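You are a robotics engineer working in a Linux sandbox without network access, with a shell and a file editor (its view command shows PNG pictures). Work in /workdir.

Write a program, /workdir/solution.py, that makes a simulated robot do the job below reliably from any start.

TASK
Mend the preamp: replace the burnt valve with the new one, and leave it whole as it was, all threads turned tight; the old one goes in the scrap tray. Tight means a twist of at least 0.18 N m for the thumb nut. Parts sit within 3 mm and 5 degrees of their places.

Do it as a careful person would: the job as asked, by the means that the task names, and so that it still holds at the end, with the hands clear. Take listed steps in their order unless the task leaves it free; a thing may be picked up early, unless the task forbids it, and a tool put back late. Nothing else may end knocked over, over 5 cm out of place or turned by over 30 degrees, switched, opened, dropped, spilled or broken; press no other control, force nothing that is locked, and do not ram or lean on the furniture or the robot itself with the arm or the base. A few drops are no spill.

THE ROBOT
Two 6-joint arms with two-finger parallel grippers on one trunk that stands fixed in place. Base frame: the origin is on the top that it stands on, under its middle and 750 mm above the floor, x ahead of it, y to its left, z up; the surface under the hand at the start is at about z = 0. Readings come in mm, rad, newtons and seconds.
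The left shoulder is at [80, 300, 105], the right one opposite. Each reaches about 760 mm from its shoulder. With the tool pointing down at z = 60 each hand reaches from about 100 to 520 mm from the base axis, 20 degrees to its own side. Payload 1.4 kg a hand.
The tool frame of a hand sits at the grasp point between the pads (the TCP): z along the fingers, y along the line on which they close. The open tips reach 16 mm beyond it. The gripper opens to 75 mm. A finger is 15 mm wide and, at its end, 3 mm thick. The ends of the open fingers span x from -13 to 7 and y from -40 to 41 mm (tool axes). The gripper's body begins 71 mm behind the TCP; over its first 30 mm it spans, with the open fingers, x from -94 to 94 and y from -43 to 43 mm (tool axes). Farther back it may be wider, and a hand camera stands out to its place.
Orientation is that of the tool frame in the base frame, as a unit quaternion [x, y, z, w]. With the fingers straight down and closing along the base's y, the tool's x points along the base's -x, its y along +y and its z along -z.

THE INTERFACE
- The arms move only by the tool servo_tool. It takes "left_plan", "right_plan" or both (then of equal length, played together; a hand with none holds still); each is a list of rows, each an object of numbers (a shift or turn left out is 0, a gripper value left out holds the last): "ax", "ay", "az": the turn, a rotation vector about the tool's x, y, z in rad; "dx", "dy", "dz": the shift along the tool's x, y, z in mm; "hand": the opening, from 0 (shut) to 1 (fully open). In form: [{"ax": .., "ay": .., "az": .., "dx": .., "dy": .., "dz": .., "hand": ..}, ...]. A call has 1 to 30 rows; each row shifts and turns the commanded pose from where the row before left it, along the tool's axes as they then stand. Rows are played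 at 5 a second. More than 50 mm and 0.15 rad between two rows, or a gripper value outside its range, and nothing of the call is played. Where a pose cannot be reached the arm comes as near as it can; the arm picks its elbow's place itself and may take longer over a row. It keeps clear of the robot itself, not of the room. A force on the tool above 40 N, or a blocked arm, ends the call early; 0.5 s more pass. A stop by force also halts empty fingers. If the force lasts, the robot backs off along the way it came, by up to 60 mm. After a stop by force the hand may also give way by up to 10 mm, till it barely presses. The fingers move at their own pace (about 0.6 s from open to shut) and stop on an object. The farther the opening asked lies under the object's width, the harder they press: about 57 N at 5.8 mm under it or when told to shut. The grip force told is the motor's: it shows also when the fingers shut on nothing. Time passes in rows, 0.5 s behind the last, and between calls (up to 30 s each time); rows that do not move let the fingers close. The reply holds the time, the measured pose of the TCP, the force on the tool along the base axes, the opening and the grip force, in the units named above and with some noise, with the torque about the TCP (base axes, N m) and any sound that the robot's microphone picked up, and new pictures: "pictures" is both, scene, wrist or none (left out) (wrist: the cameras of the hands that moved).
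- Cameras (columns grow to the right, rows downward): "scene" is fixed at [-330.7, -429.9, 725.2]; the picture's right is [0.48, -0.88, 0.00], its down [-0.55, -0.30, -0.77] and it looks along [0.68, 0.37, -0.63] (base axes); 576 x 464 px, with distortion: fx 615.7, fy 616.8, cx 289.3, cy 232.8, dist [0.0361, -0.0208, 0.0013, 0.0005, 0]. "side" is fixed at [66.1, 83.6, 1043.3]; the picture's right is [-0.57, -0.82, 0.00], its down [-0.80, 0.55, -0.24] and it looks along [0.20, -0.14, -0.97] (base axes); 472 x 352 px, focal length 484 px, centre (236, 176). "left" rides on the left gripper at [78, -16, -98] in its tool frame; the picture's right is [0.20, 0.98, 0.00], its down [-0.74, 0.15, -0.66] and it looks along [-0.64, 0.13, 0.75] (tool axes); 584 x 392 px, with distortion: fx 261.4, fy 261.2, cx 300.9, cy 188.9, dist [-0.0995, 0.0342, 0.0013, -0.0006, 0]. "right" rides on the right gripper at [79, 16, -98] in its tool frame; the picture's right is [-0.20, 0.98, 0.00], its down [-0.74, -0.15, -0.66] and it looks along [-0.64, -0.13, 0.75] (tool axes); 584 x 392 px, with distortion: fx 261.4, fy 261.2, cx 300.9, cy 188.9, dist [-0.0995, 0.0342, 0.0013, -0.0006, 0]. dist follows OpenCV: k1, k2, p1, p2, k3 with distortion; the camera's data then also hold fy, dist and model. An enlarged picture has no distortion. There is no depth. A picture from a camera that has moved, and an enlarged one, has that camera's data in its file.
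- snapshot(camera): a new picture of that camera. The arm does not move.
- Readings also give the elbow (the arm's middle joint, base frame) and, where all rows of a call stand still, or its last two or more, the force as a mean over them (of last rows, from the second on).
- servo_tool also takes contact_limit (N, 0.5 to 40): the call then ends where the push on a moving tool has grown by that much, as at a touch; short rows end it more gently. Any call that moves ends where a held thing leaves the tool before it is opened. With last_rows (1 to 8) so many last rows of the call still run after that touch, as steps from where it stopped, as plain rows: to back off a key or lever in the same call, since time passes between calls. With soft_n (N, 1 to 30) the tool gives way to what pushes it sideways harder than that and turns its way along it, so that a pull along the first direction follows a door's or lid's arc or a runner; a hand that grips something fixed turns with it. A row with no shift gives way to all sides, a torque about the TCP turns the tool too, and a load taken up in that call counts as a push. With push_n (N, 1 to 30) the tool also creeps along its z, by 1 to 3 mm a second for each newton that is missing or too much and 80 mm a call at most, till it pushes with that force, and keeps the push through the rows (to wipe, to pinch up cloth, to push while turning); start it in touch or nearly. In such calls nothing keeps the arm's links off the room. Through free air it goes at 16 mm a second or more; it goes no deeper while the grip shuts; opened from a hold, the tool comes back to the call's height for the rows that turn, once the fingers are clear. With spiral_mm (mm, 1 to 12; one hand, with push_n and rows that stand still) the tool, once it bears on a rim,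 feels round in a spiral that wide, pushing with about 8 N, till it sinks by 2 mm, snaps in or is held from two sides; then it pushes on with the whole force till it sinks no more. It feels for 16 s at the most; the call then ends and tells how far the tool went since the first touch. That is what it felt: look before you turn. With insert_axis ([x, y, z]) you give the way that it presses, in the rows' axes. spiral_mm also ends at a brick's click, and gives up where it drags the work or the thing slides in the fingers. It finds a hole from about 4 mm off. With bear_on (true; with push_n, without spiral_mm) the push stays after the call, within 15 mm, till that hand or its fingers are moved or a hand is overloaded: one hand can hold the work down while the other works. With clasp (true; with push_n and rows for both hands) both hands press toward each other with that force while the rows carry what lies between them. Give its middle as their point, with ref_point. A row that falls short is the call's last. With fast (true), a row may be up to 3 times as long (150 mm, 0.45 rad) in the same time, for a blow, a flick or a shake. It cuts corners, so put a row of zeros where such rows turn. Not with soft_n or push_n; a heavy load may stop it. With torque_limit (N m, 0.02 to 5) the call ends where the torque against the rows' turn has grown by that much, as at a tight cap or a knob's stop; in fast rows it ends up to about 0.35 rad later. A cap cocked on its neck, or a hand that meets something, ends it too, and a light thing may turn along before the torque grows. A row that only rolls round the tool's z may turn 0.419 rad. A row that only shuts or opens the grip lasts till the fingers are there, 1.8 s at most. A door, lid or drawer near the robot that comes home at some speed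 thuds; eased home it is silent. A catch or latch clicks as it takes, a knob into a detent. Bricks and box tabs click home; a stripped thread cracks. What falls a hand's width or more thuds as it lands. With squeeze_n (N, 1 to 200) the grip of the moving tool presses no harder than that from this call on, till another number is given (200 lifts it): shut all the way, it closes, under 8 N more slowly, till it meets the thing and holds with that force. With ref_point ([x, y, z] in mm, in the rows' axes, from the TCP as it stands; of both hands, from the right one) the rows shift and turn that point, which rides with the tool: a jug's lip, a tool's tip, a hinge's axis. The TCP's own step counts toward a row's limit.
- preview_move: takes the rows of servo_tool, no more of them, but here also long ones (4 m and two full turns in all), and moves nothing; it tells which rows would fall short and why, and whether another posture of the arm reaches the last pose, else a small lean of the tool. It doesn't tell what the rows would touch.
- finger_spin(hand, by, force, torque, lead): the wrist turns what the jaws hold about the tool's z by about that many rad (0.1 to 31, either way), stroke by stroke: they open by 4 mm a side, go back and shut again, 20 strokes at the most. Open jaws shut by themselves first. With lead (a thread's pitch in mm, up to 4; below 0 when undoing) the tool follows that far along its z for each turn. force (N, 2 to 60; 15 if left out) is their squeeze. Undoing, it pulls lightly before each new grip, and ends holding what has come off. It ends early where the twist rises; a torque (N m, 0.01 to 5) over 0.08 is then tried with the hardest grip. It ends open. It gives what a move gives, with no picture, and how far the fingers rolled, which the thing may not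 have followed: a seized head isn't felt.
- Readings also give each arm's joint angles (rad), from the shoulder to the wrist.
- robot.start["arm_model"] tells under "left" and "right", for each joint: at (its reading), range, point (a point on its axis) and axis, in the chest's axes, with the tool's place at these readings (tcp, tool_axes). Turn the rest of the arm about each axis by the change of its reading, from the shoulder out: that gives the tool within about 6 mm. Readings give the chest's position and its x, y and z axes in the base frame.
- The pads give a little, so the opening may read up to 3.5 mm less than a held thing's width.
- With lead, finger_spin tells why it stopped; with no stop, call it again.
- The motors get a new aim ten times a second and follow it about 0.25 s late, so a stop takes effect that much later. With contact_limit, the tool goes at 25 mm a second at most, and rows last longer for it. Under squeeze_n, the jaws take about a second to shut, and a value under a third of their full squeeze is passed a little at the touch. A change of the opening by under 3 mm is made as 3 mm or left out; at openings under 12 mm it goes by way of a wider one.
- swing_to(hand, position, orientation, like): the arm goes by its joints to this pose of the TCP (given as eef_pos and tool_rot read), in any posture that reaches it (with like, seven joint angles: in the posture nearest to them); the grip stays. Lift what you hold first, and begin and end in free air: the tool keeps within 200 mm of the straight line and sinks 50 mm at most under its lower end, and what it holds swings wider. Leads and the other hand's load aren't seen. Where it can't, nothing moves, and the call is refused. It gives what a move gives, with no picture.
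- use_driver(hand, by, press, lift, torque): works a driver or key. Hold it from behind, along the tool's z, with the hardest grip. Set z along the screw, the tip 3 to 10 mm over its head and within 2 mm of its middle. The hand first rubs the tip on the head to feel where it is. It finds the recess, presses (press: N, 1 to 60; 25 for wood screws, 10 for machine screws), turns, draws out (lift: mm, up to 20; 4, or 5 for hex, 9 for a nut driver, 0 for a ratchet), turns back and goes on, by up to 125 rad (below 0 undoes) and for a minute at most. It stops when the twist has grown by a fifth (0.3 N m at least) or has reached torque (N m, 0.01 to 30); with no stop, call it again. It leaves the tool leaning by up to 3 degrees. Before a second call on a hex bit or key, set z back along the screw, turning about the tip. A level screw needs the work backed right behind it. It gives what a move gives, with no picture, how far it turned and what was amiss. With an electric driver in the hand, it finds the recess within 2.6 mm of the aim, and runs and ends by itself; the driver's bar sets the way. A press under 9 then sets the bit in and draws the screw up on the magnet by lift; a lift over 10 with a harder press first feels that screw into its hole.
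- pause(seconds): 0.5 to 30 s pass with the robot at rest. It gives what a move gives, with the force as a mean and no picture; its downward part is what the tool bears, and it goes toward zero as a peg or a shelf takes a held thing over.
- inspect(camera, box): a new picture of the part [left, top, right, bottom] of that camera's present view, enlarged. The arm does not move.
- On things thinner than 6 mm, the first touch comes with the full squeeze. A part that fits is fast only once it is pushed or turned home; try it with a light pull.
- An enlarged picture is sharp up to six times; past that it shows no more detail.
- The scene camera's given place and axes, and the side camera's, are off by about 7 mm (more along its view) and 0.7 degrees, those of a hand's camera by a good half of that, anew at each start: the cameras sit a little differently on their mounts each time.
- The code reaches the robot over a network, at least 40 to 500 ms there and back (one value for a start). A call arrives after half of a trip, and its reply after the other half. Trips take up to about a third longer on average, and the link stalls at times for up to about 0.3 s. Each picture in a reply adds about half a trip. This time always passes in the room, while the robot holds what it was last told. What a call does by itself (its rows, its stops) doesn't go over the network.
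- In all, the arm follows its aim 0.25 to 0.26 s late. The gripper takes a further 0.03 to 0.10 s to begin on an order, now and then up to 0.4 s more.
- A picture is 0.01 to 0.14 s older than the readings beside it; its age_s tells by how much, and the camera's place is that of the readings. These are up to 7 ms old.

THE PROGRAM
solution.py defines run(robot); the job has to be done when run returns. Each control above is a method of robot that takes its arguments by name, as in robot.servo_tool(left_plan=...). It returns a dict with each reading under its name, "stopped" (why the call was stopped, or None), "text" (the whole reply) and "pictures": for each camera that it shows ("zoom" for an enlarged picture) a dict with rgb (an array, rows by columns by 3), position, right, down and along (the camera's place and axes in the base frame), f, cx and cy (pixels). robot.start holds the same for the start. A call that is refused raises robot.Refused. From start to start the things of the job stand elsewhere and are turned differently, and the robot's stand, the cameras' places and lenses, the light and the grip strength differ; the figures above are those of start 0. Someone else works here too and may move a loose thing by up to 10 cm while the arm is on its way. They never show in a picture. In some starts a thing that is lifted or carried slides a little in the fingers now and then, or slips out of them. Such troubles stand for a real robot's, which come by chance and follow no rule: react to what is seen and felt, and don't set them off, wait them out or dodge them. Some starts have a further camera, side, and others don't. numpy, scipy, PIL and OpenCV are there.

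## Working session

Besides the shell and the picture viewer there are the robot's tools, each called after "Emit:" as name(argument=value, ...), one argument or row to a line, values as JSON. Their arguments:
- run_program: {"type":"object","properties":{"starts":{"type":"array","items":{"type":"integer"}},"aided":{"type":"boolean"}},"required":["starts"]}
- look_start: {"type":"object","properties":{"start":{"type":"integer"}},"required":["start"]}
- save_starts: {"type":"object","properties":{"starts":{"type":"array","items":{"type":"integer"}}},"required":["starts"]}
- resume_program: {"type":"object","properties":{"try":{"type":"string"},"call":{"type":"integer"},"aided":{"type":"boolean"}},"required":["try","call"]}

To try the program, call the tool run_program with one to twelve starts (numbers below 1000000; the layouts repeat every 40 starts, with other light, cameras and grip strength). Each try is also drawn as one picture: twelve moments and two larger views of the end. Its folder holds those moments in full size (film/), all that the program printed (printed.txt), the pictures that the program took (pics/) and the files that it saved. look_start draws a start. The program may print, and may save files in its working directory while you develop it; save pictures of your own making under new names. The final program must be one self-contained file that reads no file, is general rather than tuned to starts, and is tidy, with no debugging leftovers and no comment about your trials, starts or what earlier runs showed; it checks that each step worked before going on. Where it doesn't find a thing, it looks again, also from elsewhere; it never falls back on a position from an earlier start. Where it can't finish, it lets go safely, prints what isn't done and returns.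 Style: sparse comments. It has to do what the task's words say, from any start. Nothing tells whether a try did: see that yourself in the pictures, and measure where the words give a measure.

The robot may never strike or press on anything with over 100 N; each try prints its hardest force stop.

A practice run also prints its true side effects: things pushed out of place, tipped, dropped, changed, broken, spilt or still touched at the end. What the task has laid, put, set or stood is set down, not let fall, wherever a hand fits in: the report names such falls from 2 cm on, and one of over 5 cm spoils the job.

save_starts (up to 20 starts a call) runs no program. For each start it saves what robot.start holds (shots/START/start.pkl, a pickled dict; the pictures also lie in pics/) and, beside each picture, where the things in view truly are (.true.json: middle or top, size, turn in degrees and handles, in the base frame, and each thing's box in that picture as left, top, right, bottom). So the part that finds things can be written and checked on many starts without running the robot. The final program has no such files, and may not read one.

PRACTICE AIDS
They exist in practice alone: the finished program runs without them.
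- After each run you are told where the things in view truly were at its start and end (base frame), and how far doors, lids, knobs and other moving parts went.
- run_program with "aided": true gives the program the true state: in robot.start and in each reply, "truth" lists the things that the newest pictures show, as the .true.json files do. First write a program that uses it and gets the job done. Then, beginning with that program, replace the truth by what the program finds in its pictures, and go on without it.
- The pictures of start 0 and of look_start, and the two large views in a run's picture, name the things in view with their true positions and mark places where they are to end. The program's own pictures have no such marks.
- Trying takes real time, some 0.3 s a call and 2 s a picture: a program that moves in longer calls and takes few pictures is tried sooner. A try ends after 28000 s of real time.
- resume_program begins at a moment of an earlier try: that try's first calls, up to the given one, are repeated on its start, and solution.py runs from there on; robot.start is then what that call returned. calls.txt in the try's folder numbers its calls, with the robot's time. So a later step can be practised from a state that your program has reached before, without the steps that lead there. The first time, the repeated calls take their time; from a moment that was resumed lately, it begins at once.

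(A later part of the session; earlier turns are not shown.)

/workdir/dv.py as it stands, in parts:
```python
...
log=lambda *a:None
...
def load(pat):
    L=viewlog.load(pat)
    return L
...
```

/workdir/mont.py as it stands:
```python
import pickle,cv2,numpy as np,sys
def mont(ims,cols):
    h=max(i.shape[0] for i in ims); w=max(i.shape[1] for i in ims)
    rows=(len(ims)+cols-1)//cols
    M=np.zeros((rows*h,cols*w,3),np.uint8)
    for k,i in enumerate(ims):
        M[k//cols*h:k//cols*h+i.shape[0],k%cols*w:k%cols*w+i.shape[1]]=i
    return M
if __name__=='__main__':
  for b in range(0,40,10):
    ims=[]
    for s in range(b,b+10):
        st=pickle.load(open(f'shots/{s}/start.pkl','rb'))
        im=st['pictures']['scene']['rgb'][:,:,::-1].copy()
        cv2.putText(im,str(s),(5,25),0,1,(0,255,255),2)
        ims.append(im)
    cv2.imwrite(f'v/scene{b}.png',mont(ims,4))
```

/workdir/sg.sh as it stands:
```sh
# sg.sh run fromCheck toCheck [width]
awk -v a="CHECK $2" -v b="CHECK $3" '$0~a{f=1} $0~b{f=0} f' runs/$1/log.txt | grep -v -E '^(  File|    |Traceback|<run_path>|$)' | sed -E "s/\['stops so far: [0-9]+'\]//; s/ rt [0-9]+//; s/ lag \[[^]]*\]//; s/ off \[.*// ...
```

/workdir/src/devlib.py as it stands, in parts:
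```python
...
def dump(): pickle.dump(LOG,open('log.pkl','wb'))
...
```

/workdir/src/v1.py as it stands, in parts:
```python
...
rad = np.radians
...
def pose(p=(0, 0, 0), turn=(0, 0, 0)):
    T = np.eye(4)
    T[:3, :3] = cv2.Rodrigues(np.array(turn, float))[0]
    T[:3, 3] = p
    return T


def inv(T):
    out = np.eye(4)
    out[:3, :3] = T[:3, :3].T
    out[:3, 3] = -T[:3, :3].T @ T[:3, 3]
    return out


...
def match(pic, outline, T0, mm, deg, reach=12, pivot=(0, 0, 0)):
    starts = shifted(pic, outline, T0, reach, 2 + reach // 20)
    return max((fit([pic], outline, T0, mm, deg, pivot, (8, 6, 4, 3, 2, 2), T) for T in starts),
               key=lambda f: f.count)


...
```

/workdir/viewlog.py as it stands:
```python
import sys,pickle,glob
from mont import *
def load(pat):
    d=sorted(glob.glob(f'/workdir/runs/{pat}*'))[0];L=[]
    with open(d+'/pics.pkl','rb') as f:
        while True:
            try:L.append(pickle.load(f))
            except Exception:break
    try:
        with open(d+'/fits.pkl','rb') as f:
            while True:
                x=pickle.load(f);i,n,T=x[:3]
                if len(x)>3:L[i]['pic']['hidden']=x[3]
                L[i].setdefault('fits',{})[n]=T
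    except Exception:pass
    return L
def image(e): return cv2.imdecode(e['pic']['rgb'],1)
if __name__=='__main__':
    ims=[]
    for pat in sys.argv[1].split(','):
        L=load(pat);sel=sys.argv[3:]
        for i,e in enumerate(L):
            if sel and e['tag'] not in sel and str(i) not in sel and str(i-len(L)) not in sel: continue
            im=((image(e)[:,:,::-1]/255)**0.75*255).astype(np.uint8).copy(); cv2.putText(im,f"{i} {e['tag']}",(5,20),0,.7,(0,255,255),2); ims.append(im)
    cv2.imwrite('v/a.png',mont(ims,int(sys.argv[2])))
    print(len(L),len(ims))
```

```bash
cd /workdir && ls runs/016_start104 runs/016_start104/film | head -50; grep -E '^  (178|180|183|184|187|188|189|194|196) ' runs/016_start104/log.txt | cut -c1-420; python3 - <<'E'
import json,numpy as np
np.set_printoptions(precision=1,suppress=True,linewidth=200)
for l in open('runs/016_start104/calls.jsonl'):
    d=json.loads(l)
    if 176<=d['n']<=200: print(d['n'],np.degrees(d['q']),np.degrees(d['aim']))
E
cat ov.py dv.py
```

```text
runs/016_start104:
calls.jsonl
calls.txt
ck_cage.pkl
ck_caged.pkl
ck_laid.pkl
ck_nut0.pkl
ck_nut1.pkl
ck_open.pkl
ck_plugged.pkl
ck_tight0.pkl
ck_tight1.pkl
film
film.png
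fits.pkl
log.txt
pics
pics.pkl
printed.txt
solution.py

runs/016_start104/film:
00_0s.png
01_44s.png
02_76s.png
03_123s.png
04_173s.png
05_225s.png
06_316s.png
07_396s.png
08_551s.png
09_769s.png
10_852s.png
11_982s.png
  178 left_=8 t 362.0 rt 894 [251.1 100.3 192.7] F [-0.3  0.3 -1.7] T [ 0.01  0.01 -0.02] w 27.2 29.5 lag [ 0.4  0.2 -0.7  0.4  0.4  0.7]  
  180 left_=14 t 368.4 rt 917 [ 248.5 -174.9  186.9] F [ 0.6 -3.1  8.1] T [0.15 0.01 0.09] w 27.4 29.2 lag [ 0.1  2.9  2.7  4.8 -0.3 -0.2]  
  183 left_=3 t 370.9 rt 927 [ 259.4 -177.6  166.7] F [-0.2 -6.8  1.9] T [-0.28  0.02  0.06] w 27.2 29.6 lag [-1.4 -0.2  2.2 10.5  2.5 -1.4]  
  184 left_=19 t 375.4 rt 939 [ 257.6 -176.9  165.2] F [-2.  -5.7 10.7] T [-0.01  0.12  0.08] w 27.2 29.5 lag [-1.5  3.1  2.9  9.8  3.4 -1.3]  
  187 left_=20 t 381.3 rt 958 [ 257.5 -179.   168.6] F [-2.9 -5.2 11.8] T [0.01 0.16 0.09] w 27.2 30.0 lag [-1.7  3.4  2.6 10.7  4.1 -1.5]  
  188 left_=12 t 384.4 rt 966 [ 257.8 -178.6  168.3] F [-2.5 -3.7  9.3] T [-0.08  0.14  0.02] w 27.2 30.4 lag [-1.2  2.7  2.2 10.   4.2 -1.2]  
  189 left_=13 t 388.3 rt 975 [ 259.2 -188.4  178.4] F [ 0.4 -1.   1.4] T [ 0.03  0.03 -0.02] w 27.2 29.3 lag [-1.   3.7  0.9 14.4  5.3 -2.9] stopped in row 13 (left hand): the arm was blocked; the commanded pose is now the measured one ['stopped in row 13 (left hand): the arm was blocked; the commanded pose is now the measured one']
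  194 left_=8 t 396.1 rt 1000 [249.5 -48.8 188. ] F [ 1.3 -3.2  1.1] T [0.01 0.04 0.01] w 27.4 30.0 lag [-0.4 -2.3  1.9 -4.2 -1.5  0.3]  
  196 left_=9 t 401.2 rt 1019 [ 258.6 -119.5  126. ] F [ 0.5 -2.8  0.4] T [-0.02  0.04  0.03] w 27.2 29.9 lag [-0.  -0.6 -0.9 -1.7 -1.2 -0.3]  
176 [ 20.7 -19.4 128.3  45.2  80.5 -12.7] [ 20.8 -19.8 127.6  45.6  80.4 -12.5]
178 [46.3 -5.6 93.9 74.5 89.2  2.6] [46.7 -5.4 93.2 74.9 89.6  3.3]
180 [67.9 31.1 60.7 49.7 86.9 -2.7] [68.  34.  63.4 54.5 86.6 -2.9]
183 [65.8 27.9 65.9 46.8 82.4 -3.6] [64.3 27.7 68.1 57.3 84.9 -5. ]
184 [65.9 25.3 71.1 42.1 82.3 -3.7] [64.3 28.4 74.  51.9 85.6 -5. ]
187 [65.7 25.2 71.5 41.5 81.7 -4.1] [64.  28.7 74.1 52.2 85.8 -5.6]
188 [65.5 25.4 71.2 41.8 81.2 -4. ] [64.3 28.1 73.5 51.8 85.4 -5.2]
189 [65.3 24.4 72.6 37.5 80.1 -2.3] [64.3 28.1 73.5 51.8 85.4 -5.2]
190 [65.4 24.4 72.6 39.5 80.9 -2.4] [65.3 24.4 72.6 37.5 80.1 -2.3]
191 [65.4 24.4 72.7 39.5 81.  -2.5] [65.3 24.4 72.6 39.1 80.5 -2.3]
192 [65.4 26.3 64.7 48.9 81.4 -2.6] [65.3 26.2 64.5 46.3 80.6 -2.3]
194 [63.1 26.6 55.8 84.4 98.2 22.1] [62.7 24.3 57.7 80.2 96.7 22.4]
196 [64.2 28.5 68.6 58.6 84.8 -5.3] [64.2 27.9 67.7 56.9 83.6 -5.6]
199 [64.3 28.5 67.9 58.9 84.7 -5.2] [64.6 27.8 66.3 56.8 83.7 -4.6]
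200 [64.5 27.9 73.3 54.3 84.8 -4.9] [64.6 27.3 73.5 51.4 83.7 -4.6]
"""ov.py cols scale run:idx,idx run:idx ... -> v/a.png with the logged fits drawn"""
from dv import *
ims=[];cols=int(sys.argv[1]);sc=float(sys.argv[2])
for a in sys.argv[3:]:
    r,ids=a.split(':');L=load(r)
    for i in ids.split(','):
        e=L[int(i)];pic=getpic(e);im=cv2.resize(((pic.rgb[:,:,::-1]/255)**.7*255).astype(np.uint8),None,fx=sc,fy=sc,interpolation=cv2.INTER_CUBIC if sc>1 else cv2.INTER_AREA)
        for n,(T,rows) in e.get('fits',{}).items():
            if rows is not None: im=draw(pic,lambda eye:rows,T,sc,im)
        cv2.putText(im,f"{r[4:]}:{int(i)%len(L)}",(5,16),0,.5,(0,255,255),1);ims.append(im)
cv2.imwrite('v/a.png',mont(ims,cols))
import pickle,glob,sys
exec(open('/workdir/src/v1.py').read()+open('/workdir/src/a1.py').read()+open('/workdir/src/j1.py').read())
log=lambda *a:None
from mont import mont
np.set_printoptions(precision=2,suppress=True,linewidth=170)
def toolpose(rd,side):
    T=np.eye(4);T[:3,:3]=Rotation.from_quat(rd[side+'_tool_rot']).as_matrix();T[:3,3]=rd[side+'_eef_pos'];return T
def draw(pic,outline,T,sc=2,im=None,gamma=0.7):
    if im is None:
        im=cv2.resize(((pic.rgb[:,:,::-1]/255)**gamma*255).astype(np.uint8),None,fx=sc,fy=sc,interpolation=cv2.INTER_CUBIC)
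    rows,uv,n=in_picture(pic,outline(inv(T)[:3,3]),T)
    if len(rows)==0: return im
    o,c=seek_edges(pic,rows,uv,n,2)
    for p,a,b in zip(uv,o,c):
        q=((p+0.5)*sc-0.5)*16
        cv2.circle(im,(int(q[0]),int(q[1])),16,(0,255,0) if abs(a)<1 and b>0.15 else (0,0,255),-1,cv2.LINE_AA,4)
    return im
def logs(pat): return pickle.load(open(glob.glob(f'/workdir/runs/{pat}/log.pkl')[0],'rb'))
NOM={'right':pose([78.6,16.3,-98.3],rad([-29.51,-36.24,96.81])),'left':pose([78.6,-16.3,-98.7],rad([-34.34,-27.98,74.72]))}
_V,_G=pickle.load(open('/workdir/fing.pkl','rb'))
def mount(side,s):
    x=[g[2] for g in _G if g[:2]==(side,s)][0];return NOM[side]@pose(x[:3],x[3:])
def hide_hand(pic,M,w,side):
    m=np.array([1,1 if side=='right' else -1,1])
    for a,sg in((_V[:7],-1),(_V[7:14],1)):
        for idx in ((2,3,4,5,6),(0,1,2,6)):
            pic.hide(apply(inv(M),(np.vstack([a[list(idx)]]+([[[7,0,-70],[-45,0,-70],[6,sg*25,-72]]] if 0 in idx else [[[7,0,-13]]]))+sg*Y*w/2)*m))
    pic.hide(apply(inv(M),np.array([[7,-62,-64],[7,0,-64],[0,62,-70],[25,62,-100],[25,-62,-100]])*m))
def truth_pose(tr,name='preamp'):
    t=[t for t in tr if t['name']==name][0];return pose(t['centre'][:2]+[0],Z*rad(t['yaw']))
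def bundle(views,make,p,sig,reaches=(4,3,2,2),pose_sig=(5,2),verbose=True):
    """views: [pics,T]; make(p)->solids,screens"""
    p=np.array(p,float);p0=p.copy();sig=np.array(sig,float);n=len(p)
    for reach in reaches:
        H=np.diag(1/sig**2);g=-(p-p0)/sig**2;keep=[];allr=[]
        for v in views:
            T=v[1];eye=inv(T)[:3,3];sol,scr=make(p)
            base=[s.outline(eye) for s in sol]
            vis=np.concatenate([~blocked(b[:,:3],eye,[o for o in list(sol)+list(scr) if o is not s]) for b,s in zip(base,sol)])
            rows=np.vstack(base);dP=[]
            for k in range(n):
                for h in (1e-3,-1e-3):
                    pp=p.copy();pp[k]+=h;r2=np.vstack([s.outline(eye) for s in make(pp)[0]])
                    if r2.shape==rows.shape:dP.append((r2[:,:3]-rows[:,:3])/h);break
                else:dP.append(0*rows[:,:3])
            JJ=[];oo=[];cc=[]
            for pic in v[0]:
                r,uv,nn=in_picture(pic,np.c_[rows,np.arange(len(rows))][vis],T);idx=r[:,12].astype(int);r=r[:,:12]
                if len(r)==0:continue
                o,c=seek_edges(pic,r,uv,nn,reach)
                J=[((pic.project(apply(T,r[:,:3]+0.01*d[idx]))-uv)*nn).sum(1)/0.01 for d in dP]
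                J+=[((pic.project(apply(T@pose(d[:3],d[3:]),r[:,:3]))-uv)*nn).sum(1)/d.sum() for d in np.diag([.01]*3+[1e-4]*3)]
                JJ.append(np.array(J).T);oo.append(o);cc.append(c)
            J=np.vstack(JJ);o=np.concatenate(oo);c=np.concatenate(cc)
            w=c/(1+(o/(reach/3))**2)**2;allr.append(o[c>.3])
            A=J.T@(J*w[:,None]);b=J.T@(w*o)
            Ai=np.linalg.inv(A[n:,n:]+np.diag(1/np.r_[[pose_sig[0]]*3,[rad(pose_sig[1])]*3]**2))
            H+=A[:n,:n]-A[:n,n:]@Ai@A[n:,:n];g+=b[:n]-A[:n,n:]@Ai@b[n:];keep.append((Ai,A[n:,:n],b[n:]))
        d=np.linalg.solve(H,g);p+=d
        for v,(Ai,B,b) in zip(views,keep):
            x=Ai@(b-B@d);v[1]=v[1]@pose(x[:3],x[3:])
    if verbose:print('mad',np.median(np.abs(np.concatenate(allr))),'\n',p,'\n',np.sqrt(np.diag(np.linalg.inv(H)))*0.3)
    return p
def onplane(pic,T,uv,z):
    C=inv(T);d=pic.rays(uv)@C[:3,:3].T;return C[:3,3]+d*((z-C[2,3])/d[:,2])[:,None]
import viewlog
def getpic(e):
    p=object.__new__(Picture);p.__dict__.update(e['pic']);p.rgb=cv2.imdecode(e['pic']['rgb'],1).astype(np.float32);p.hidden=cv2.imdecode(e['pic']['hidden'],0);return p
def load(pat):
    L=viewlog.load(pat)
    return L
def crop(im,pic,T,P,half,sc):
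    u,v=(pic.project(apply(T,P))*sc).astype(int);h=int(half*sc)
    im=cv2.copyMakeBorder(im,h,h,h,h,cv2.BORDER_CONSTANT);return im[v:v+2*h,u:u+2*h]
```

```bash
cd /workdir && grep -E '^(see|seek) .* left' runs/016_start104/log.txt | head -12 | cut -c1-200; python3 ov.py 3 1 016_start104:45,46,47,51,53,55
```

```text
seek valve holder left 4 [286.23 196.16   0.  ] -60.61814907565922 off [-0.   -0.23 -0.29  0.05  0.44 -0.  ]
see valve holder left 5 0.97 113 [291.01 191.54  -0.  ] -64.89 tool in it [-88.82  10.26 149.24] off [-0.   -0.21  0.07 -1.25 -0.04 -4.51]
see valve holder left 39 0.81 94 [298.26 195.41   0.  ] -63.21 tool in it [-20.83 -49.17 119.65] off [ 0.   -0.02 -0.04 -1.85  1.41 -2.69]
see valve holder left 41 0.82 76 [296.95 194.62  -0.  ] -62.75 tool in it [  0.44  -1.68 115.14] off [ 0.   -0.05  0.07 -1.73  0.75 -2.61]
see valve holder left 42 0.82 93 [297.73 194.59  -0.  ] -63.59 tool in it [ 2.03  0.55 62.52] off [-0.   -0.05  0.37 -2.63  0.79 -2.86]
seek preamp left 45 [ 238.9  -166.03   -0.  ] -98.54400109428406 off [-0.   -1.58 -1.65  2.74  0.21 -2.87]
see preamp left 46 0.95 86 [ 256.19 -143.56   -0.  ] -97.40 tool in it [ 43.76   5.68 165.6 ] off [-0.04  0.94 -0.47 -1.23  1.   -2.5 ]
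see preamp left 48 0.97 86 [ 258.39 -142.39   -0.  ] -97.61 tool in it [ 35.76   3.31 168.71] off [-0.04  0.69 -0.55 -1.53  0.61 -2.36]
seek preamp left 51 [ 261.05 -142.39   -0.  ] -97.45832531809589 off [-0.    1.06 -0.53 -1.44  1.93 -2.5 ]
see preamp left 52 0.88 150 [ 258.5  -144.15   -0.  ] -97.88 tool in it [-24.65  -3.41 124.74] off [-0.02  1.28 -0.64 -1.27  1.82 -2.71]
see preamp left 54 0.89 161 [ 257.42 -145.22   -0.  ] -97.90 tool in it [-24.23  -4.75 108.78] off [-0.02  1.3  -0.79 -1.25  1.77 -2.73]
see preamp left 56 0.90 132 [ 258.9  -144.51   -0.  ] -97.73 tool in it [-11.11  -2.07 121.08] off [-0.02  1.39 -0.84 -1.07  1.87 -2.81]
```

View /workdir/v/a.png

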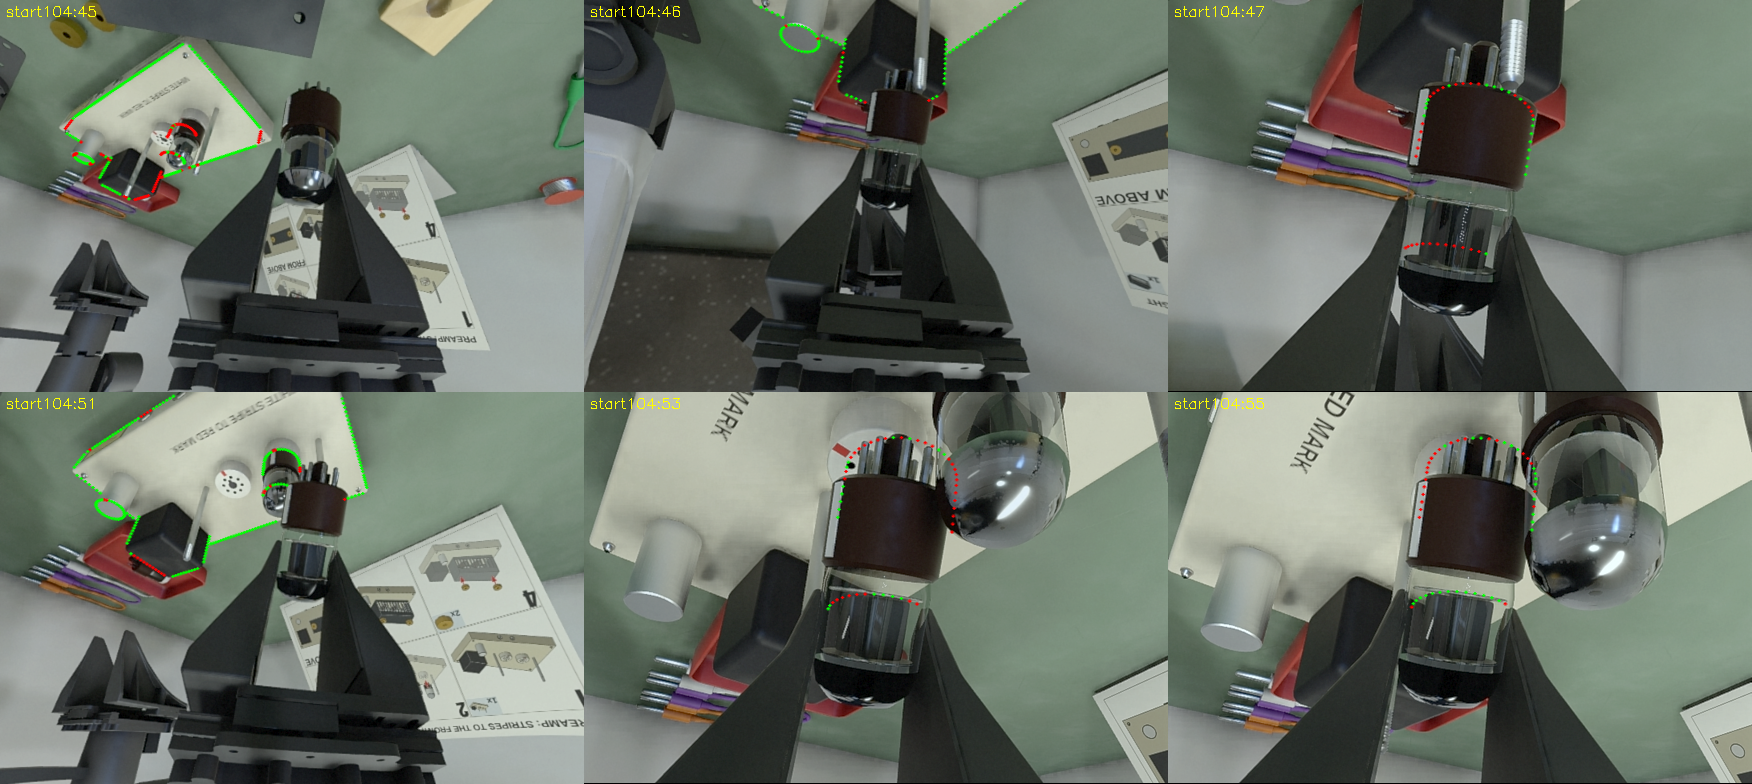

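```bash
cd /workdir && for r in 105 106; do sh sg.sh 016_start$r laid plugged 200 | grep -B7 -A6 TROUBLE; echo; done; sh sg.sh 016_start5 nut1 cage 200 | grep -B7 -A4 TROUBLE; grep -h -E 'out of reach|stopped in' runs/016_start{105,106,5}/log.txt | sed -E 's/.* lag \[[^]]*\]//' | cut -c1-330 | grep -v 'twist\|torque' | head
```

```text
in hand new valve 50 10 0.77 36 [-0.48 -0.21 45.33] axis [-31.47 1.06]
align [22.38 -0.21 57.54] [ 3.22 -7.67 -1.3 ]
 190 left_=15 t 378.4 [ 270. -151.2 170.8] F [-4. 5. 17.9] T [ 0.08 0.24 -0.04] w 26.8 33.9 
 191 left_=12 t 381.5 [ 270.5 -151.3 171.3] F [-4.2 5.7 14.1] T [ 0. 0.19 -0.1 ] w 26.8 34.4 
 192 left_=13 t 384.9 [ 270.4 -151.2 162.7] F [-6.6 8.6 24.2] T [-0.07 0.33 -0.07] w 27.0 35.2 
 193 left_=13 t 386.2 [ 269.6 -152.5 173.9] F [-0.9 2.1 1.5] T [ 0.01 -0.02 0.01] w 27.0 34.7 stopped in row 4 (left hand): the arm was blocked; the commanded pose is now the measured one ['stopped in
 194 secon=1 t 387.9 [ 270. -152.4 173.9] F [-0.3 2.4 2.3] T [-0.01 0.01 -0.02] w 27.0 34.6 
TROUBLE Trouble('the left arm is stopped on its way')
 195 left_=1 t 388.9 [ 270. -152.4 173.9] F [-0.5 2.2 2.1] T [ 0.01 0.01 -0.02] w 27.0 34.2 
 196 left_=4 t 390.5 [ 268.2 -151.7 182.1] F [-1.7 2.9 -2.8] T [-0.05 0. -0.01] w 27.0 34.7 
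in hand new valve 51 40 0.79 37 [-0.25 -0.09 44.84] axis [-31.36 2.08]
vantage [250. -60. 193.86] -42.16933236426196 0.46091532093278864
travel left [250. -60. 193.86] height 202 gap 17
 198 left_=8 t 394.1 [251. -58.6 182.1] F [ 1.7 -3.9 1.4] T [ 0.01 0.04 -0.02] w 27.0 34.6 

in hand new valve 51 40 0.70 32 [ 0.2 0.61 42.51] axis [-28.72 0.17]
align [25.17 -8.18 59.14] [ 2.51 -8.69 -2.04]
 192 left_=17 t 444.8 [ 286.3 -155.3 170.2] F [-6.7 5.7 18.2] T [-0.04 0.15 -0.05] w 27.3 32.6 
 193 left_=12 t 448.2 [ 286.3 -155.2 170.4] F [-4.8 4.2 16.1] T [ 0.01 0.22 -0.05] w 27.3 32.2 
 194 left_=13 t 451.8 [ 286.5 -154.3 160.1] F [-9.7 8.5 25.1] T [-0.05 0.31 -0.14] w 27.3 32.2 
 195 left_=13 t 453.3 [ 285.4 -155.4 172.2] F [-0.2 1.1 1.1] T [-0.01 0.03 -0.02] w 27.3 32.5 stopped in row 3 (left hand): the arm was blocked; the commanded pose is now the measured one ['stopped in
 196 secon=1 t 455.3 [ 284.3 -155.9 172.6] F [-0.7 0.7 2.9] T [ 0.01 0.05 -0.06] w 27.3 32.1 
TROUBLE Trouble('the left arm is stopped on its way')
 197 left_=1 t 456.5 [ 284.5 -155.9 172.6] F [-1.2 2. 3.3] T [0. 0.05 0. ] w 27.3 32.6 
 198 left_=4 t 458.5 [ 286. -153.1 180.3] F [-1. 3.4 -3. ] T [-0.04 0.03 0. ] w 27.3 32.6 
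in hand new valve 52 40 0.61 28 [ 0.6 0.7 42.32] axis [-28.04 0.42]
vantage [285. -60. 192.66] -57.976017518375244 0.46852384391698854
travel left [285. -60. 192.66] height 200 gap 18
 200 left_=6 t 462.4 [285.6 -59.4 181.4] F [ 0.6 -1.7 0.5] T [ 0. 0.02 -0.03] w 27.3 31.8 

 103 right=1 t 220.5 [210.2 -60.8 136.6] F [ 4.4 1.3 -1.4] T [-0.38 0.06 -0.04] w 25.2 54.5 
 104 right=13 fast=True t 223.9 [198.2 -57.7 140.9] F [0.5 2.9 2.1] T [-0.06 0. 0.08] w 44.2 0.1 
 105 right=14 fast=True t 227.5 [208.6 -59.5 143.2] F [ 2.7 -1.5 -4.2] T [-0.03 -0.08 0.04] w 25.7 54.6 
stroke 10 6.6 rise 1.7 [-98.2 9.65 143.21]
 106 right=1 t 228.4 [208.6 -59.5 143.3] F [2.6 0. 1. ] T [-0.05 -0.05 0.03] w 25.7 54.6 
 107 right=13 fast=True t 231.8 [200.3 -57.6 139. ] F [0.6 2.2 1.1] T [0.02 0. 0.06] w 43.7 0.1 
 108 right=14 fast=True t 234.5 [190.5 -76.1 144.3] F [ 0.6 -0.3 1.2] T [0. 0.02 0.01] w 0.0 40.0 stopped in row 8 (right hand): the held thing left the tool; the commanded pose is now the measured on
TROUBLE Trouble('the right arm is stopped on its way')
 109 right=1 t 235.3 [190.9 -75.5 144.1] F [-0.4 -0.2 1. ] T [-0.02 -0.01 -0.01] w 0.0 40.2 
 110 right=1 squee=200 t 236.3 [191.6 -74.8 143.8] F [ 0.4 -0.5 0.3] T [-0.01 -0.02 0. ] w 44.5 0.1 
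 111 right=2 t 237.4 [193.9 -70.7 155.2] F [-0.4 -1.8 -1.4] T [ 0. -0.02 0.02] w 44.5 0.1 
range [-29.77 170.23] 0.7
 stopped in row 4 (left hand): the arm was blocked; the commanded pose is now the measured one ['stopped in row 4 (left hand): the arm was blocked; the commanded pose is now the measured one']
 stopped in row 3 (left hand): the arm was blocked; the commanded pose is now the measured one ['stopped in row 3 (left hand): the arm was blocked; the commanded pose is now the measured one']
 stopped in row 8 (right hand): the held thing left the tool; the commanded pose is now the measured one ['stopped in row 8 (right hand): the held thing left the tool; the commanded pose is now the measured one']
```

```bash
cd /workdir && for d in runs/016_*; do echo $d $(grep -A1 -E '^seek preamp left' $d/log.txt | grep seek | head -1 | cut -c18-60) '|' $(grep -B1 -E '^seek preamp left' $d/log.txt | head -1 | tr -d "'") '|' $(grep -E '^see preamp left' $d/log.txt | head -1 | cut -c17-62); done | sed 's/runs.016_//'
```

```text
start100 45 False False off [ 0. 0.02 0.46 -0.63 | scan [0.61/180, 0.60/175, 0.31/91, 0.30/85, 0.58/167, 0.54/160] | 47 0.77 86 [ 270.01 -147.55 -0. ] -105.03 t
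start101 45 [ 267.64 -157.4 0. ] -94.5489820750 | scan [0.92/285, 0.53/161, 0.52/144, 0.57/175, 0.22/44, 0.56/172] | 46 0.90 124 [ 273.44 -158.05 0. ] -94.20 t
start102 45 [ 276.52 -149.16 0. ] -75.3114603174 | scan [0.88/276, 0.57/177, 0.58/179, 0.52/150, 0.68/209, 0.31/96] | 46 0.88 126 [ 276.85 -149.13 -0. ] -76.04 t
start103 45 [ 239.02 -135.11 0. ] -93.8855663556 | scan [0.90/264, 0.30/94, 0.63/189, 0.25/58, 0.66/178, 0.44/136] | 46 0.83 110 [ 240.78 -136.2 -0. ] -93.75 t
start104 45 [ 238.9 -166.03 -0. ] -98.5440010942 | scan [0.69/203, 0.28/85, 0.34/104, 0.45/121, 0.57/163, 0.27/65] | 46 0.95 86 [ 256.19 -143.56 -0. ] -97.40 to
start105 46 [ 260.97 -175.08 0. ] -96.8032741524 | scan [0.72/206, 0.63/176, 0.35/99, 0.58/161, 0.46/118, 0.28/56] | 47 0.93 96 [ 269.41 -154.03 -0. ] -97.54 to
start106 47 [ 276.74 -175.55 -0. ] -99.7338110070 | scan [0.62/185, 0.33/95, 0.72/215, 0.57/168, 0.27/64, 0.48/112] | 48 0.89 102 [ 292.06 -155.99 -0. ] -99.28 t
start107 45 [ 247.89 -148.26 -0. ] -93.9166255151 | scan [0.91/271, 0.54/161, 0.31/68, 0.50/134, 0.43/63, 0.52/136] | 46 0.87 123 [ 249.03 -146.33 -0. ] -93.73 t
start108 45 [ 245.06 -172.83 0. ] -93.0388769455 | scan [0.93/271, 0.56/163, 0.56/162, 0.30/37, 0.49/128, 0.35/76] | 46 0.83 121 [ 249.09 -172.15 0. ] -92.75 t
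start109 45 [ 245.08 -137.15 0. ] -89.9401337573 | scan [0.88/267, 0.60/183, 0.58/172, 0.22/56, 0.29/55, 0.33/66] | 46 0.92 127 [ 248.06 -137.51 0. ] -90.03 t
start5 48 [ 221.31 -163.23 -0. ] -89.2422177077 | scan [0.98/280, 0.60/176, 0.40/59, 0.28/81, 0.68/192, 0.56/168] | 49 0.89 134 [ 228.88 -163.92 -0. ] -87.97 t
start8 46 [ 279.01 -153.97 0. ] -88.1652710370 | scan [0.91/280, 0.66/204, 0.66/203, 0.36/98, 0.65/203, 0.24/74] | 47 0.81 114 [ 280.24 -150.87 -0. ] -87.90 t
```

```bash
cd /workdir && sh sg.sh 016_start109 tight1 tight0 210 | head -50; sh sg.sh 016_start5 nut1 cage 170 | grep -E 'stroke|range|see |measure' | head -32
```

```text
CHECK tight1 call 354
choose [0. 0.2 4. 3.9 9.1 9.3 9.4]
travel right [ 105.89 -122.04 55.54] height 156 gap 18
 355 right=18 t 657.0 [ 106.5 -123. 53.8] F [-0.5 0.9 0.9] T [-0.01 0.03 0.01] w 43.8 0.0 
see thumb nut right 97 0.98 63 [ 100.77 -122.01 2.37] 76.16 tool in it [ 0.45 -5.78 51.42]
 357 right=1 t 658.1 [ 102.3 -122.7 53.8] F [1.7 0.9 0.3] T [-0.04 0.02 0.03] w 43.8 0.1 
 358 right=5 t 659.8 [ 101.8 -122.9 21.9] F [-0.3 -0.4 1.2] T [-0.04 0. 0.03] w 43.8 0.1 
see thumb nut right 98 0.80 51 [ 100.06 -122.1 2.5 ] 76.16 tool in it [-0.36 -1.86 19.36]
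 360 right=12 t 663.1 [ 100.5 -123.1 21.8] F [ 0.3 0. -0.6] T [0. 0. 0.02] w 43.8 0.0 
 361 right=1 squee=200 t 664.1 [ 100.5 -123.1 21.8] F [-0.4 -0.7 -0.4] T [-0.03 -0.01 -0.02] w 25.5 54.2 
in hand thumb nut 99 10 0.93 37 [-0.46 -0.46 19.39] axis [ 0.31 -0.02]
 363 right=4 t 665.8 [ 100.8 -122.1 42.8] F [-0.7 -1.1 -1.2] T [ 0.01 -0.02 0. ] w 25.5 53.8 
range [-50.23 149.77] 0.7
travel right [ 236.36 -153.77 165.39] height 143 gap 15
 364 right=15 t 668.3 [ 142.4 -133.1 144.2] F [-0.7 1.8 1.3] T [ 0.03 0. -0.03] w 0.0 41.9 stopped in row 8 (right hand): the held thing left the tool; the commanded pose is now the measured one ['heard: thud',
 365 secon=1 t 669.9 [ 142.5 -132.9 144.2] F [0.5 0. 0. ] T [0.01 0.01 0.02] w 0.0 41.5 
TROUBLE Slipped('a thing slipped out of the fingers')
SLIP thumb nut [ 142.1 -132.29 124.79]
 366 right=1 t 670.8 [ 142.5 -132.9 144.2] F [ 0. 0.4 -0.2] T [ 0. 0. -0.01] w 0.0 41.2 
 367 right=1 squee=200 t 671.8 [ 142.5 -132.9 144.2] F [ 0.8 0. -0.4] T [0.01 0.03 0.02] w 44.2 0.1 
 368 right=2 t 672.9 [ 142.5 -133.6 156.2] F [-0.5 -1.6 -1.3] T [ 0.03 -0.01 -0.04] w 44.2 0.1 
 TRUTH [('preamp', [245.0, -141.0, 64.0], -90.0, 0), ('valve cage', [245.0, -100.0, 75.0], -90.0, 0), ('valve', [245.0, -75.0, 73.0], -90.0, 0), ('valve', [245.0, -127.0, 73.0], -90.0, 0), ('thumb nut', [245.0,
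vantage [ 145. -140. 165.] 102.06328039222558 0.7366468034580433
travel right [ 145. -140. 165.] height 161 gap 50
 370 right=4 t 675.1 [ 145.1 -139.9 165.8] F [-1. 0.8 0.5] T [ 0. -0.02 0. ] w 44.2 0.1 
scan ['0.92/60', '0.27/18', '0.75/12', '0.25/16', '0.17/11', '0.29/19']
seek thumb nut right 100 [139.34 -81.24 -2.88] 98.95830299361118
choose [18.1 17. 33. 33.9 36.3 34.3 34.4]
travel right [139.34 -81.24 49.22] height 108 gap 19
 372 right=8 t 677.8 [140.1 -82.5 52. ] F [-1.1 1. 10.7] T [ 0.12 -0.19 0.05] w 44.0 0.1 
see thumb nut right 101 0.91 58 [136.76 -83.36 -2.28] 98.96 tool in it [ 0.36 -3.43 54.29]
 374 right=1 t 679.0 [139.5 -82.1 52.2] F [1.5 1. 3.4] T [-0.01 -0.07 0.01] w 44.2 0.1 
 375 right=5 t 680.6 [138.8 -84.8 46.6] F [-3.3 0.3 28.9] T [ 0.15 -0.52 0.01] w 44.0 0.1 
see thumb nut right 102 0.88 56 [135.63 -86.69 -5.37] 98.96 tool in it [ 1.4 -3.42 51.94]
 377 right=12 t 683.9 [138.7 -85.7 46. ] F [-6. -0.3 29.7] T [-0.03 -0.6 0.03] w 43.8 0.1 
 378 right=12 t 684.9 [139.6 -91.4 51. ] F [0.1 0. 2.9] T [-0.2 -0.03 -0.04] w 44.2 0.1 stopped in row 2 (right hand): the force on the tool passed its limit at 54 N (the readings are from after the stop); the 
TROUBLE Trouble('the right arm is stopped on its way')
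 379 right=1 t 685.7 [139.7 -90.9 50.9] F [0. 0.2 4.1] T [ 0.01 -0.11 0.01] w 44.2 0.0 
 380 right=1 squee=200 t 686.7 [136.4 -91.3 50.9] F [-1. 0.2 4.2] T [ 0.03 -0.15 0.02] w 62.0 0.0 
 381 right=14 t 690.2 [138.1 -88.6 151.2] F [-0.7 -1.4 -1. ] T [ 0.01 -0.03 -0.01] w 62.2 0.0 
choose [15.5 14.1 37. 30.5 37.1 34. 34.1]
TROUBLE Trouble('there is no room for the right hand')
 382 right=1 t 691.0 [138.9 -83.5 149.1] F [0.1 1.1 0.9] T [-0.02 -0.02 0. ] w 62.2 0.0 
 383 right=1 squee=200 t 692.1 [139. -83.8 149.2] F [0.1 0.2 0.3] T [ 0. -0.03 -0.02] w 75.0 0.0 
 384 right=2 t 693.1 [139.5 -80.3 152.7] F [ 0. -0.3 -1.6] T [ 0.01 -0.01 -0.01] w 75.0 0.1 
choose [15.5 14.1 37. 30.5 37.1 34. 34.1]
TROUBLE Trouble('there is no room for the right hand')
 385 right=1 t 694.0 [140.3 -75.3 152.1] F [-0.4 0.9 -0.3] T [-0.06 -0.01 -0.01] w 75.0 0.1 
 386 right=1 squee=200 t 694.9 [140.3 -75.3 152.1] F [-1.1 0.8 0.4] T [-0.02 0.01 -0.01] w 75.0 0.1 
 387 right=1 t 695.7 [140.4 -72.1 154.9] F [-0.6 -0.5 -0.4] T [ 0.01 -0.01 -0.02] w 75.0 0.1 
range [-33.21 166.79] 0.7
see preamp right 14 0.86 377 [ 220.93 -159.36 0. ] -87.40 tool in it [-99.97 0.12 161.69]
see preamp right 15 0.87 322 [ 220.15 -159.2 0. ] -87.38 tool in it [-99.86 0.47 161.87]
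measure thumb nut 15 0.91 59 [-101.2 0.27 114.92] [-0.25 -0.32 0. ]
see preamp right 16 0.89 291 [ 221.32 -158.61 -0. ] -87.07 tool in it [-100.63 -0.2 134.43]
measure thumb nut 16 0.80 52 [-101.15 0.04 114.52] [ 0.08 -0.26 -0. ]
stroke 0 1.1 rise 0.6 [-100.29 2.44 135.48]
stroke 1 1.6 rise 0.9 [-99.75 2.6 134.49]
stroke 2 2.2 rise 1.8 [-100.78 1.65 136.39]
stroke 3 2.7 rise 1.2 [-100.09 2.62 136.37]
see preamp right 17 0.67 221 [ 208.89 -158.31 -0. ] -87.26 tool in it [-99.58 5.25 133.04]
measure thumb nut 17 0.12 8 [-101. 0. 116.74] [0. 0. 0.]
stroke 4 3.3 rise -1.4 [-98.6 5.76 134.63]
stroke 5 3.8 rise 0.2 [-97.99 7.4 135.28]
stroke 6 4.4 rise -0.3 [-98.24 8.05 137.7 ]
stroke 7 5.0 rise -1.0 [-97.71 8.52 137.06]
see preamp right 18 0.64 211 [ 203.51 -158. 0. ] -87.34 tool in it [-99.66 1.84 137.54]
measure thumb nut 18 0.11 7 [-101. 0. 118.96] [0. 0. 0.]
stroke 8 5.5 rise -1.6 [-97.26 8.91 136.5 ]
stroke 9 6.1 rise -0.6 [-96.73 11.26 137.05]
stroke 10 6.6 rise 1.7 [-98.2 9.65 143.21]
range [-29.77 170.23] 0.7
see preamp right 19 0.89 366 [ 222.49 -157.84 0. ] -87.29 tool in it [-102.63 -7.29 165.33]
see preamp right 20 0.91 315 [ 223.9 -158.7 0. ] -87.33 tool in it [-103.1 -7.89 164.9 ]
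measure thumb nut 20 0.95 62 [-101.08 -0.19 120.13] [ 0.37 -0.25 -0. ]
see preamp right 21 0.88 292 [ 222.57 -159.37 -0. ] -87.34 tool in it [-103.55 2.52 139.44]
measure thumb nut 21 0.84 54 [-101.18 0.06 120.35] [ 0.07 -0.25 -0. ]
stroke 0 6.9 rise 6.7 [-101.34 0.78 145.01]
see thumb nut right 24 0.83 54 [180.51 44.15 2.55] 40.73 tool in it [ 2.48 0.12 41.14]
```

```bash
cd /workdir && cat viewlog.py | head -30; python3 ov.py 2 1.5 016_start5:16,17 016_start105:46 016_start109:101
```

```text
import sys,pickle,glob
from mont import *
def load(pat):
    d=sorted(glob.glob(f'/workdir/runs/{pat}*'))[0];L=[]
    with open(d+'/pics.pkl','rb') as f:
        while True:
            try:L.append(pickle.load(f))
            except Exception:break
    try:
        with open(d+'/fits.pkl','rb') as f:
            while True:
                x=pickle.load(f);i,n,T=x[:3]
                if len(x)>3:L[i]['pic']['hidden']=x[3]
                L[i].setdefault('fits',{})[n]=T
    except Exception:pass
    return L
def image(e): return cv2.imdecode(e['pic']['rgb'],1)
if __name__=='__main__':
    ims=[]
    for pat in sys.argv[1].split(','):
        L=load(pat);sel=sys.argv[3:]
        for i,e in enumerate(L):
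            if sel and e['tag'] not in sel and str(i) not in sel and str(i-len(L)) not in sel: continue
            im=((image(e)[:,:,::-1]/255)**0.75*255).astype(np.uint8).copy(); cv2.putText(im,f"{i} {e['tag']}",(5,20),0,.7,(0,255,255),2); ims.append(im)
    cv2.imwrite('v/a.png',mont(ims,int(sys.argv[2])))
    print(len(L),len(ims))
```

View /workdir/v/a.png

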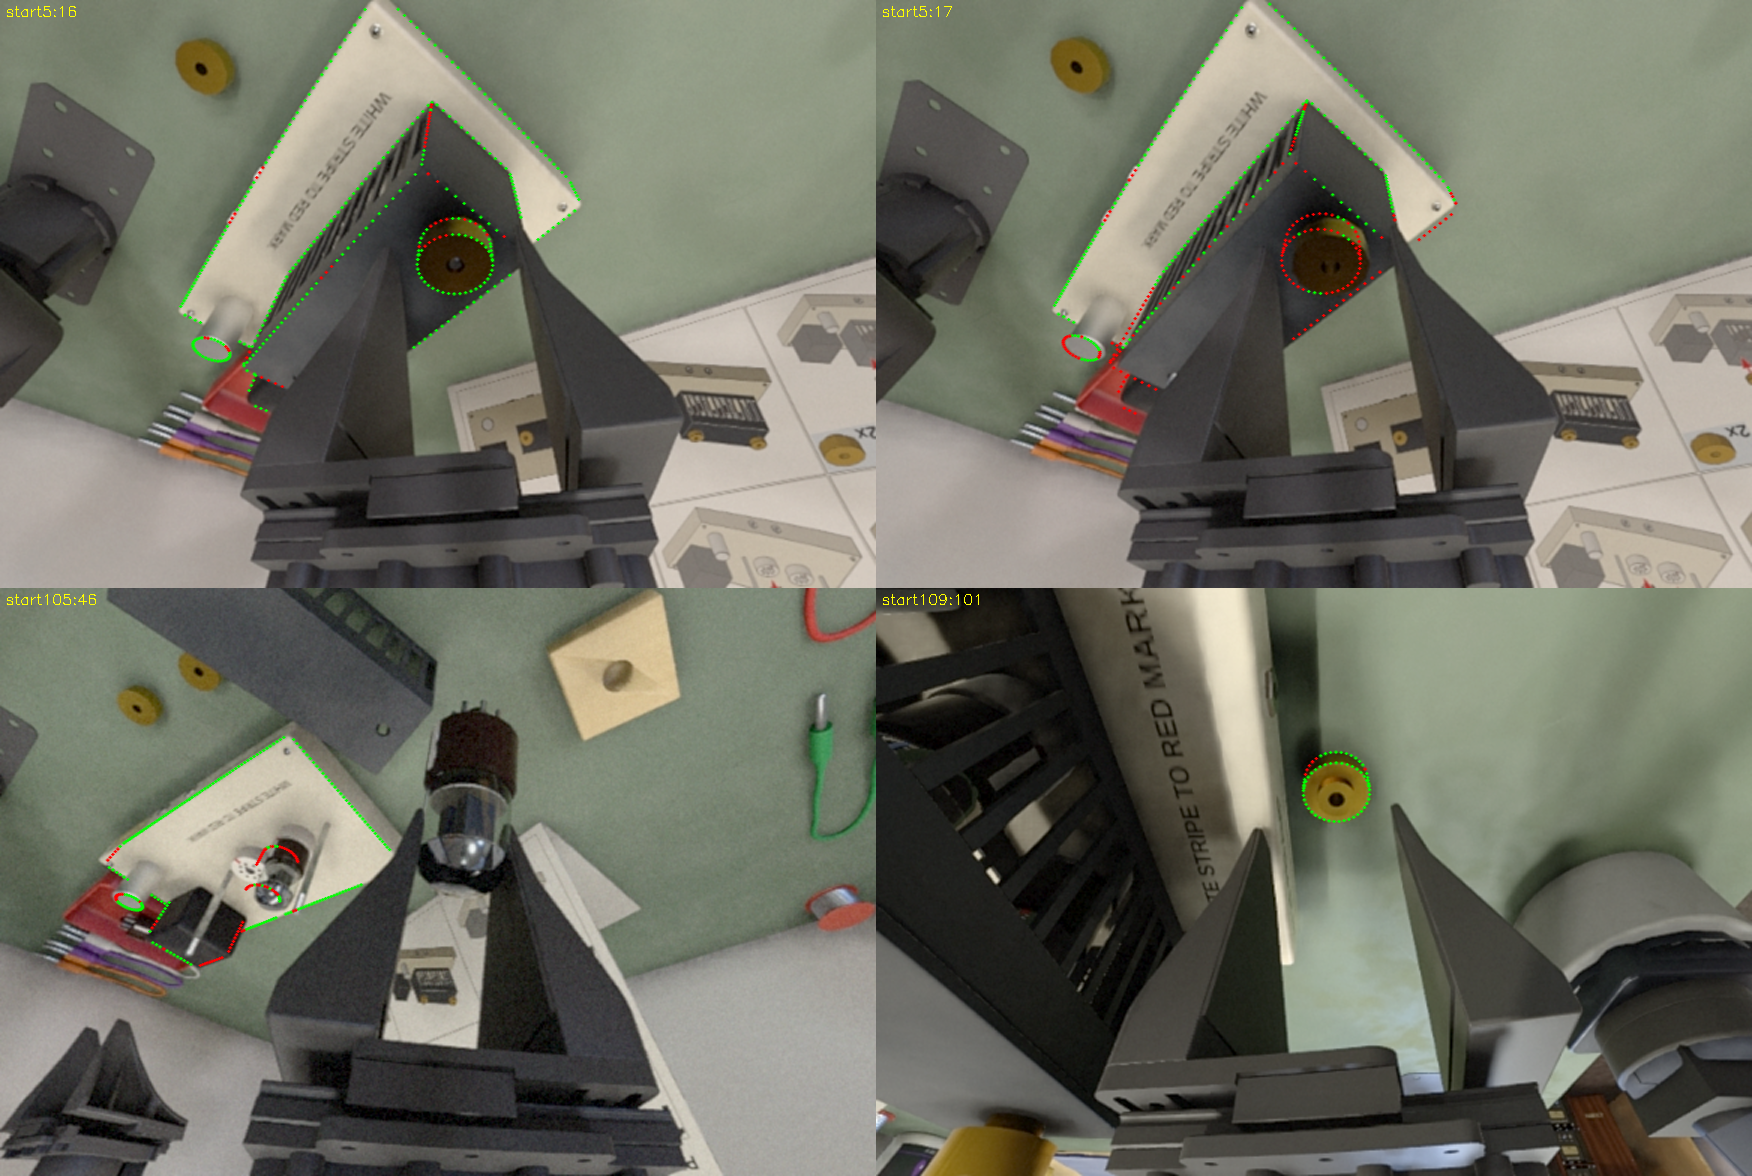

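```bash
cd /workdir && cat > t_fit0.py <<'E'
from dv import *
import re,time
cases=[]
for d in sorted(glob.glob('runs/016_*')):
    L=load(d[5:]);prev={}
    for l in open(d+'/log.txt'):
        m=re.match(r'(see|seek) (preamp|valve holder|scrap tray|cage) (left|right) (\d+) (?:([\d.]+) (\d+) )?\[([^]]*)\] (\S+)',l)
        if not m: continue
        kind,name,side,i=m.group(1),m.group(2),m.group(3),int(m.group(4))
        W=pose(np.array(m.group(7).split(),float),Z*rad(float(m.group(8))))
        e=L[i]
        if name in prev and name in e.get('fits',{}):
            T,rows=e['fits'][name]
            cases.append(dict(run=d[9:],i=i,kind=kind,name=name,side=side,e=dict(pic=e['pic']),T0=inv(e['tool']@e['mount'])@prev[name],cam=e['tool']@e['mount'],T=T,rows=rows,share=float(m.group(5) or 0)))
        prev[name]=W
pickle.dump(cases,open('cases.pkl','wb'));print(len(cases))
for n in ('preamp','valve holder','scrap tray','cage'):
    s=np.array([c['share'] for c in cases if c['name']==n and c['kind']=='see']);print(n,len(s),np.sort(s)[:22],np.median(s))
E
python3 t_fit0.py; ls -la cases.pkl; grep -h -E '^in hand' runs/016_*/log.txt | awk '{n=$3; for(i=4;i<=NF;i++) if($i ~ /^0\.[0-9][0-9]$|^1\.00$/){s=$i;break}; print n,s}' | sort | awk '{a[$1]=a[$1]" "$2; c[$1]++} END{for(k in a) print k,c[k],substr(a[k],1,200)}'; grep -h -E '^see thumb' runs/016_*/log.txt | awk '{print $6}' | sort | head -30 | tr '\n' ' '
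```

```text
860
preamp 749 [0.16 0.64 0.65 0.67 0.74 0.75 0.76 0.76 0.76 0.77 0.77 0.77 0.77 0.77 0.78 0.78 0.78 0.78 0.78 0.78 0.79 0.79] 0.9
valve holder 48 [0.77 0.78 0.79 0.79 0.8  0.81 0.81 0.81 0.81 0.81 0.82 0.82 0.82 0.83 0.83 0.83 0.84 0.85 0.85 0.85 0.85 0.86] 0.86
scrap tray 12 [0.94 0.94 0.94 0.95 0.95 0.95 0.95 0.95 0.95 0.95 0.95 0.95] 0.95
cage 24 [0.81 0.82 0.82 0.92 0.93 0.93 0.94 0.95 0.95 0.95 0.95 0.96 0.96 0.96 0.97 0.97 0.97 0.99 0.99 0.99 1.   1.  ] 0.96
-rw-r--r-- 1 agent agent 304788971 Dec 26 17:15 cases.pkl
new 98  0.43 0.44 0.45 0.46 0.47 0.51 0.53 0.59 0.61 0.65 0.65 0.68 0.70 0.77 0.78 0.79 0.79 0.79 0.80 0.85 0.85 0.85 0.85 0.87 0.87 0.87 0.88 0.89 0.89 0.89 0.89 0.89 0.89 0.89 0.89 0.89 0.89 0.91 0.91 0.91
thumb 173  0.87 0.87 0.88 0.88 0.90 0.90 0.90 0.90 0.90 0.92 0.92 0.92 0.92 0.92 0.92 0.92 0.92 0.92 0.92 0.92 0.92 0.93 0.93 0.93 0.93 0.93 0.93 0.93 0.93 0.93 0.93 0.93 0.93 0.95 0.95 0.95 0.95 0.95 0.95 0.95
cage 123  0.82 0.82 0.89 0.89 0.89 0.90 0.90 0.91 0.91 0.92 0.92 0.92 0.93 0.93 0.94 0.95 0.95 0.95 0.95 0.95 0.95 0.95 0.95 0.95 0.96 0.96 0.96 0.96 0.96 0.96 0.96 0.96 0.96 0.96 0.96 0.96 0.96 0.96 0.97 0.97
valve 36  0.76 0.77 0.78 0.81 0.81 0.81 0.81 0.83 0.83 0.83 0.83 0.83 0.85 0.85 0.87 0.87 0.87 0.89 0.89 0.91 0.91 0.91 0.91 0.94 0.94 0.94 0.96 0.96 1.00 1.00 1.00 1.00 1.00 1.00 1.00 1.00
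0.32 0.69 0.73 0.75 0.77 0.77 0.77 0.78 0.80 0.80 0.80 0.81 0.82 0.83 0.84 0.84 0.85 0.85 0.85 0.85 0.86 0.86 0.88 0.89 0.89 0.89 0.89 0.89 0.89 0.89 
```

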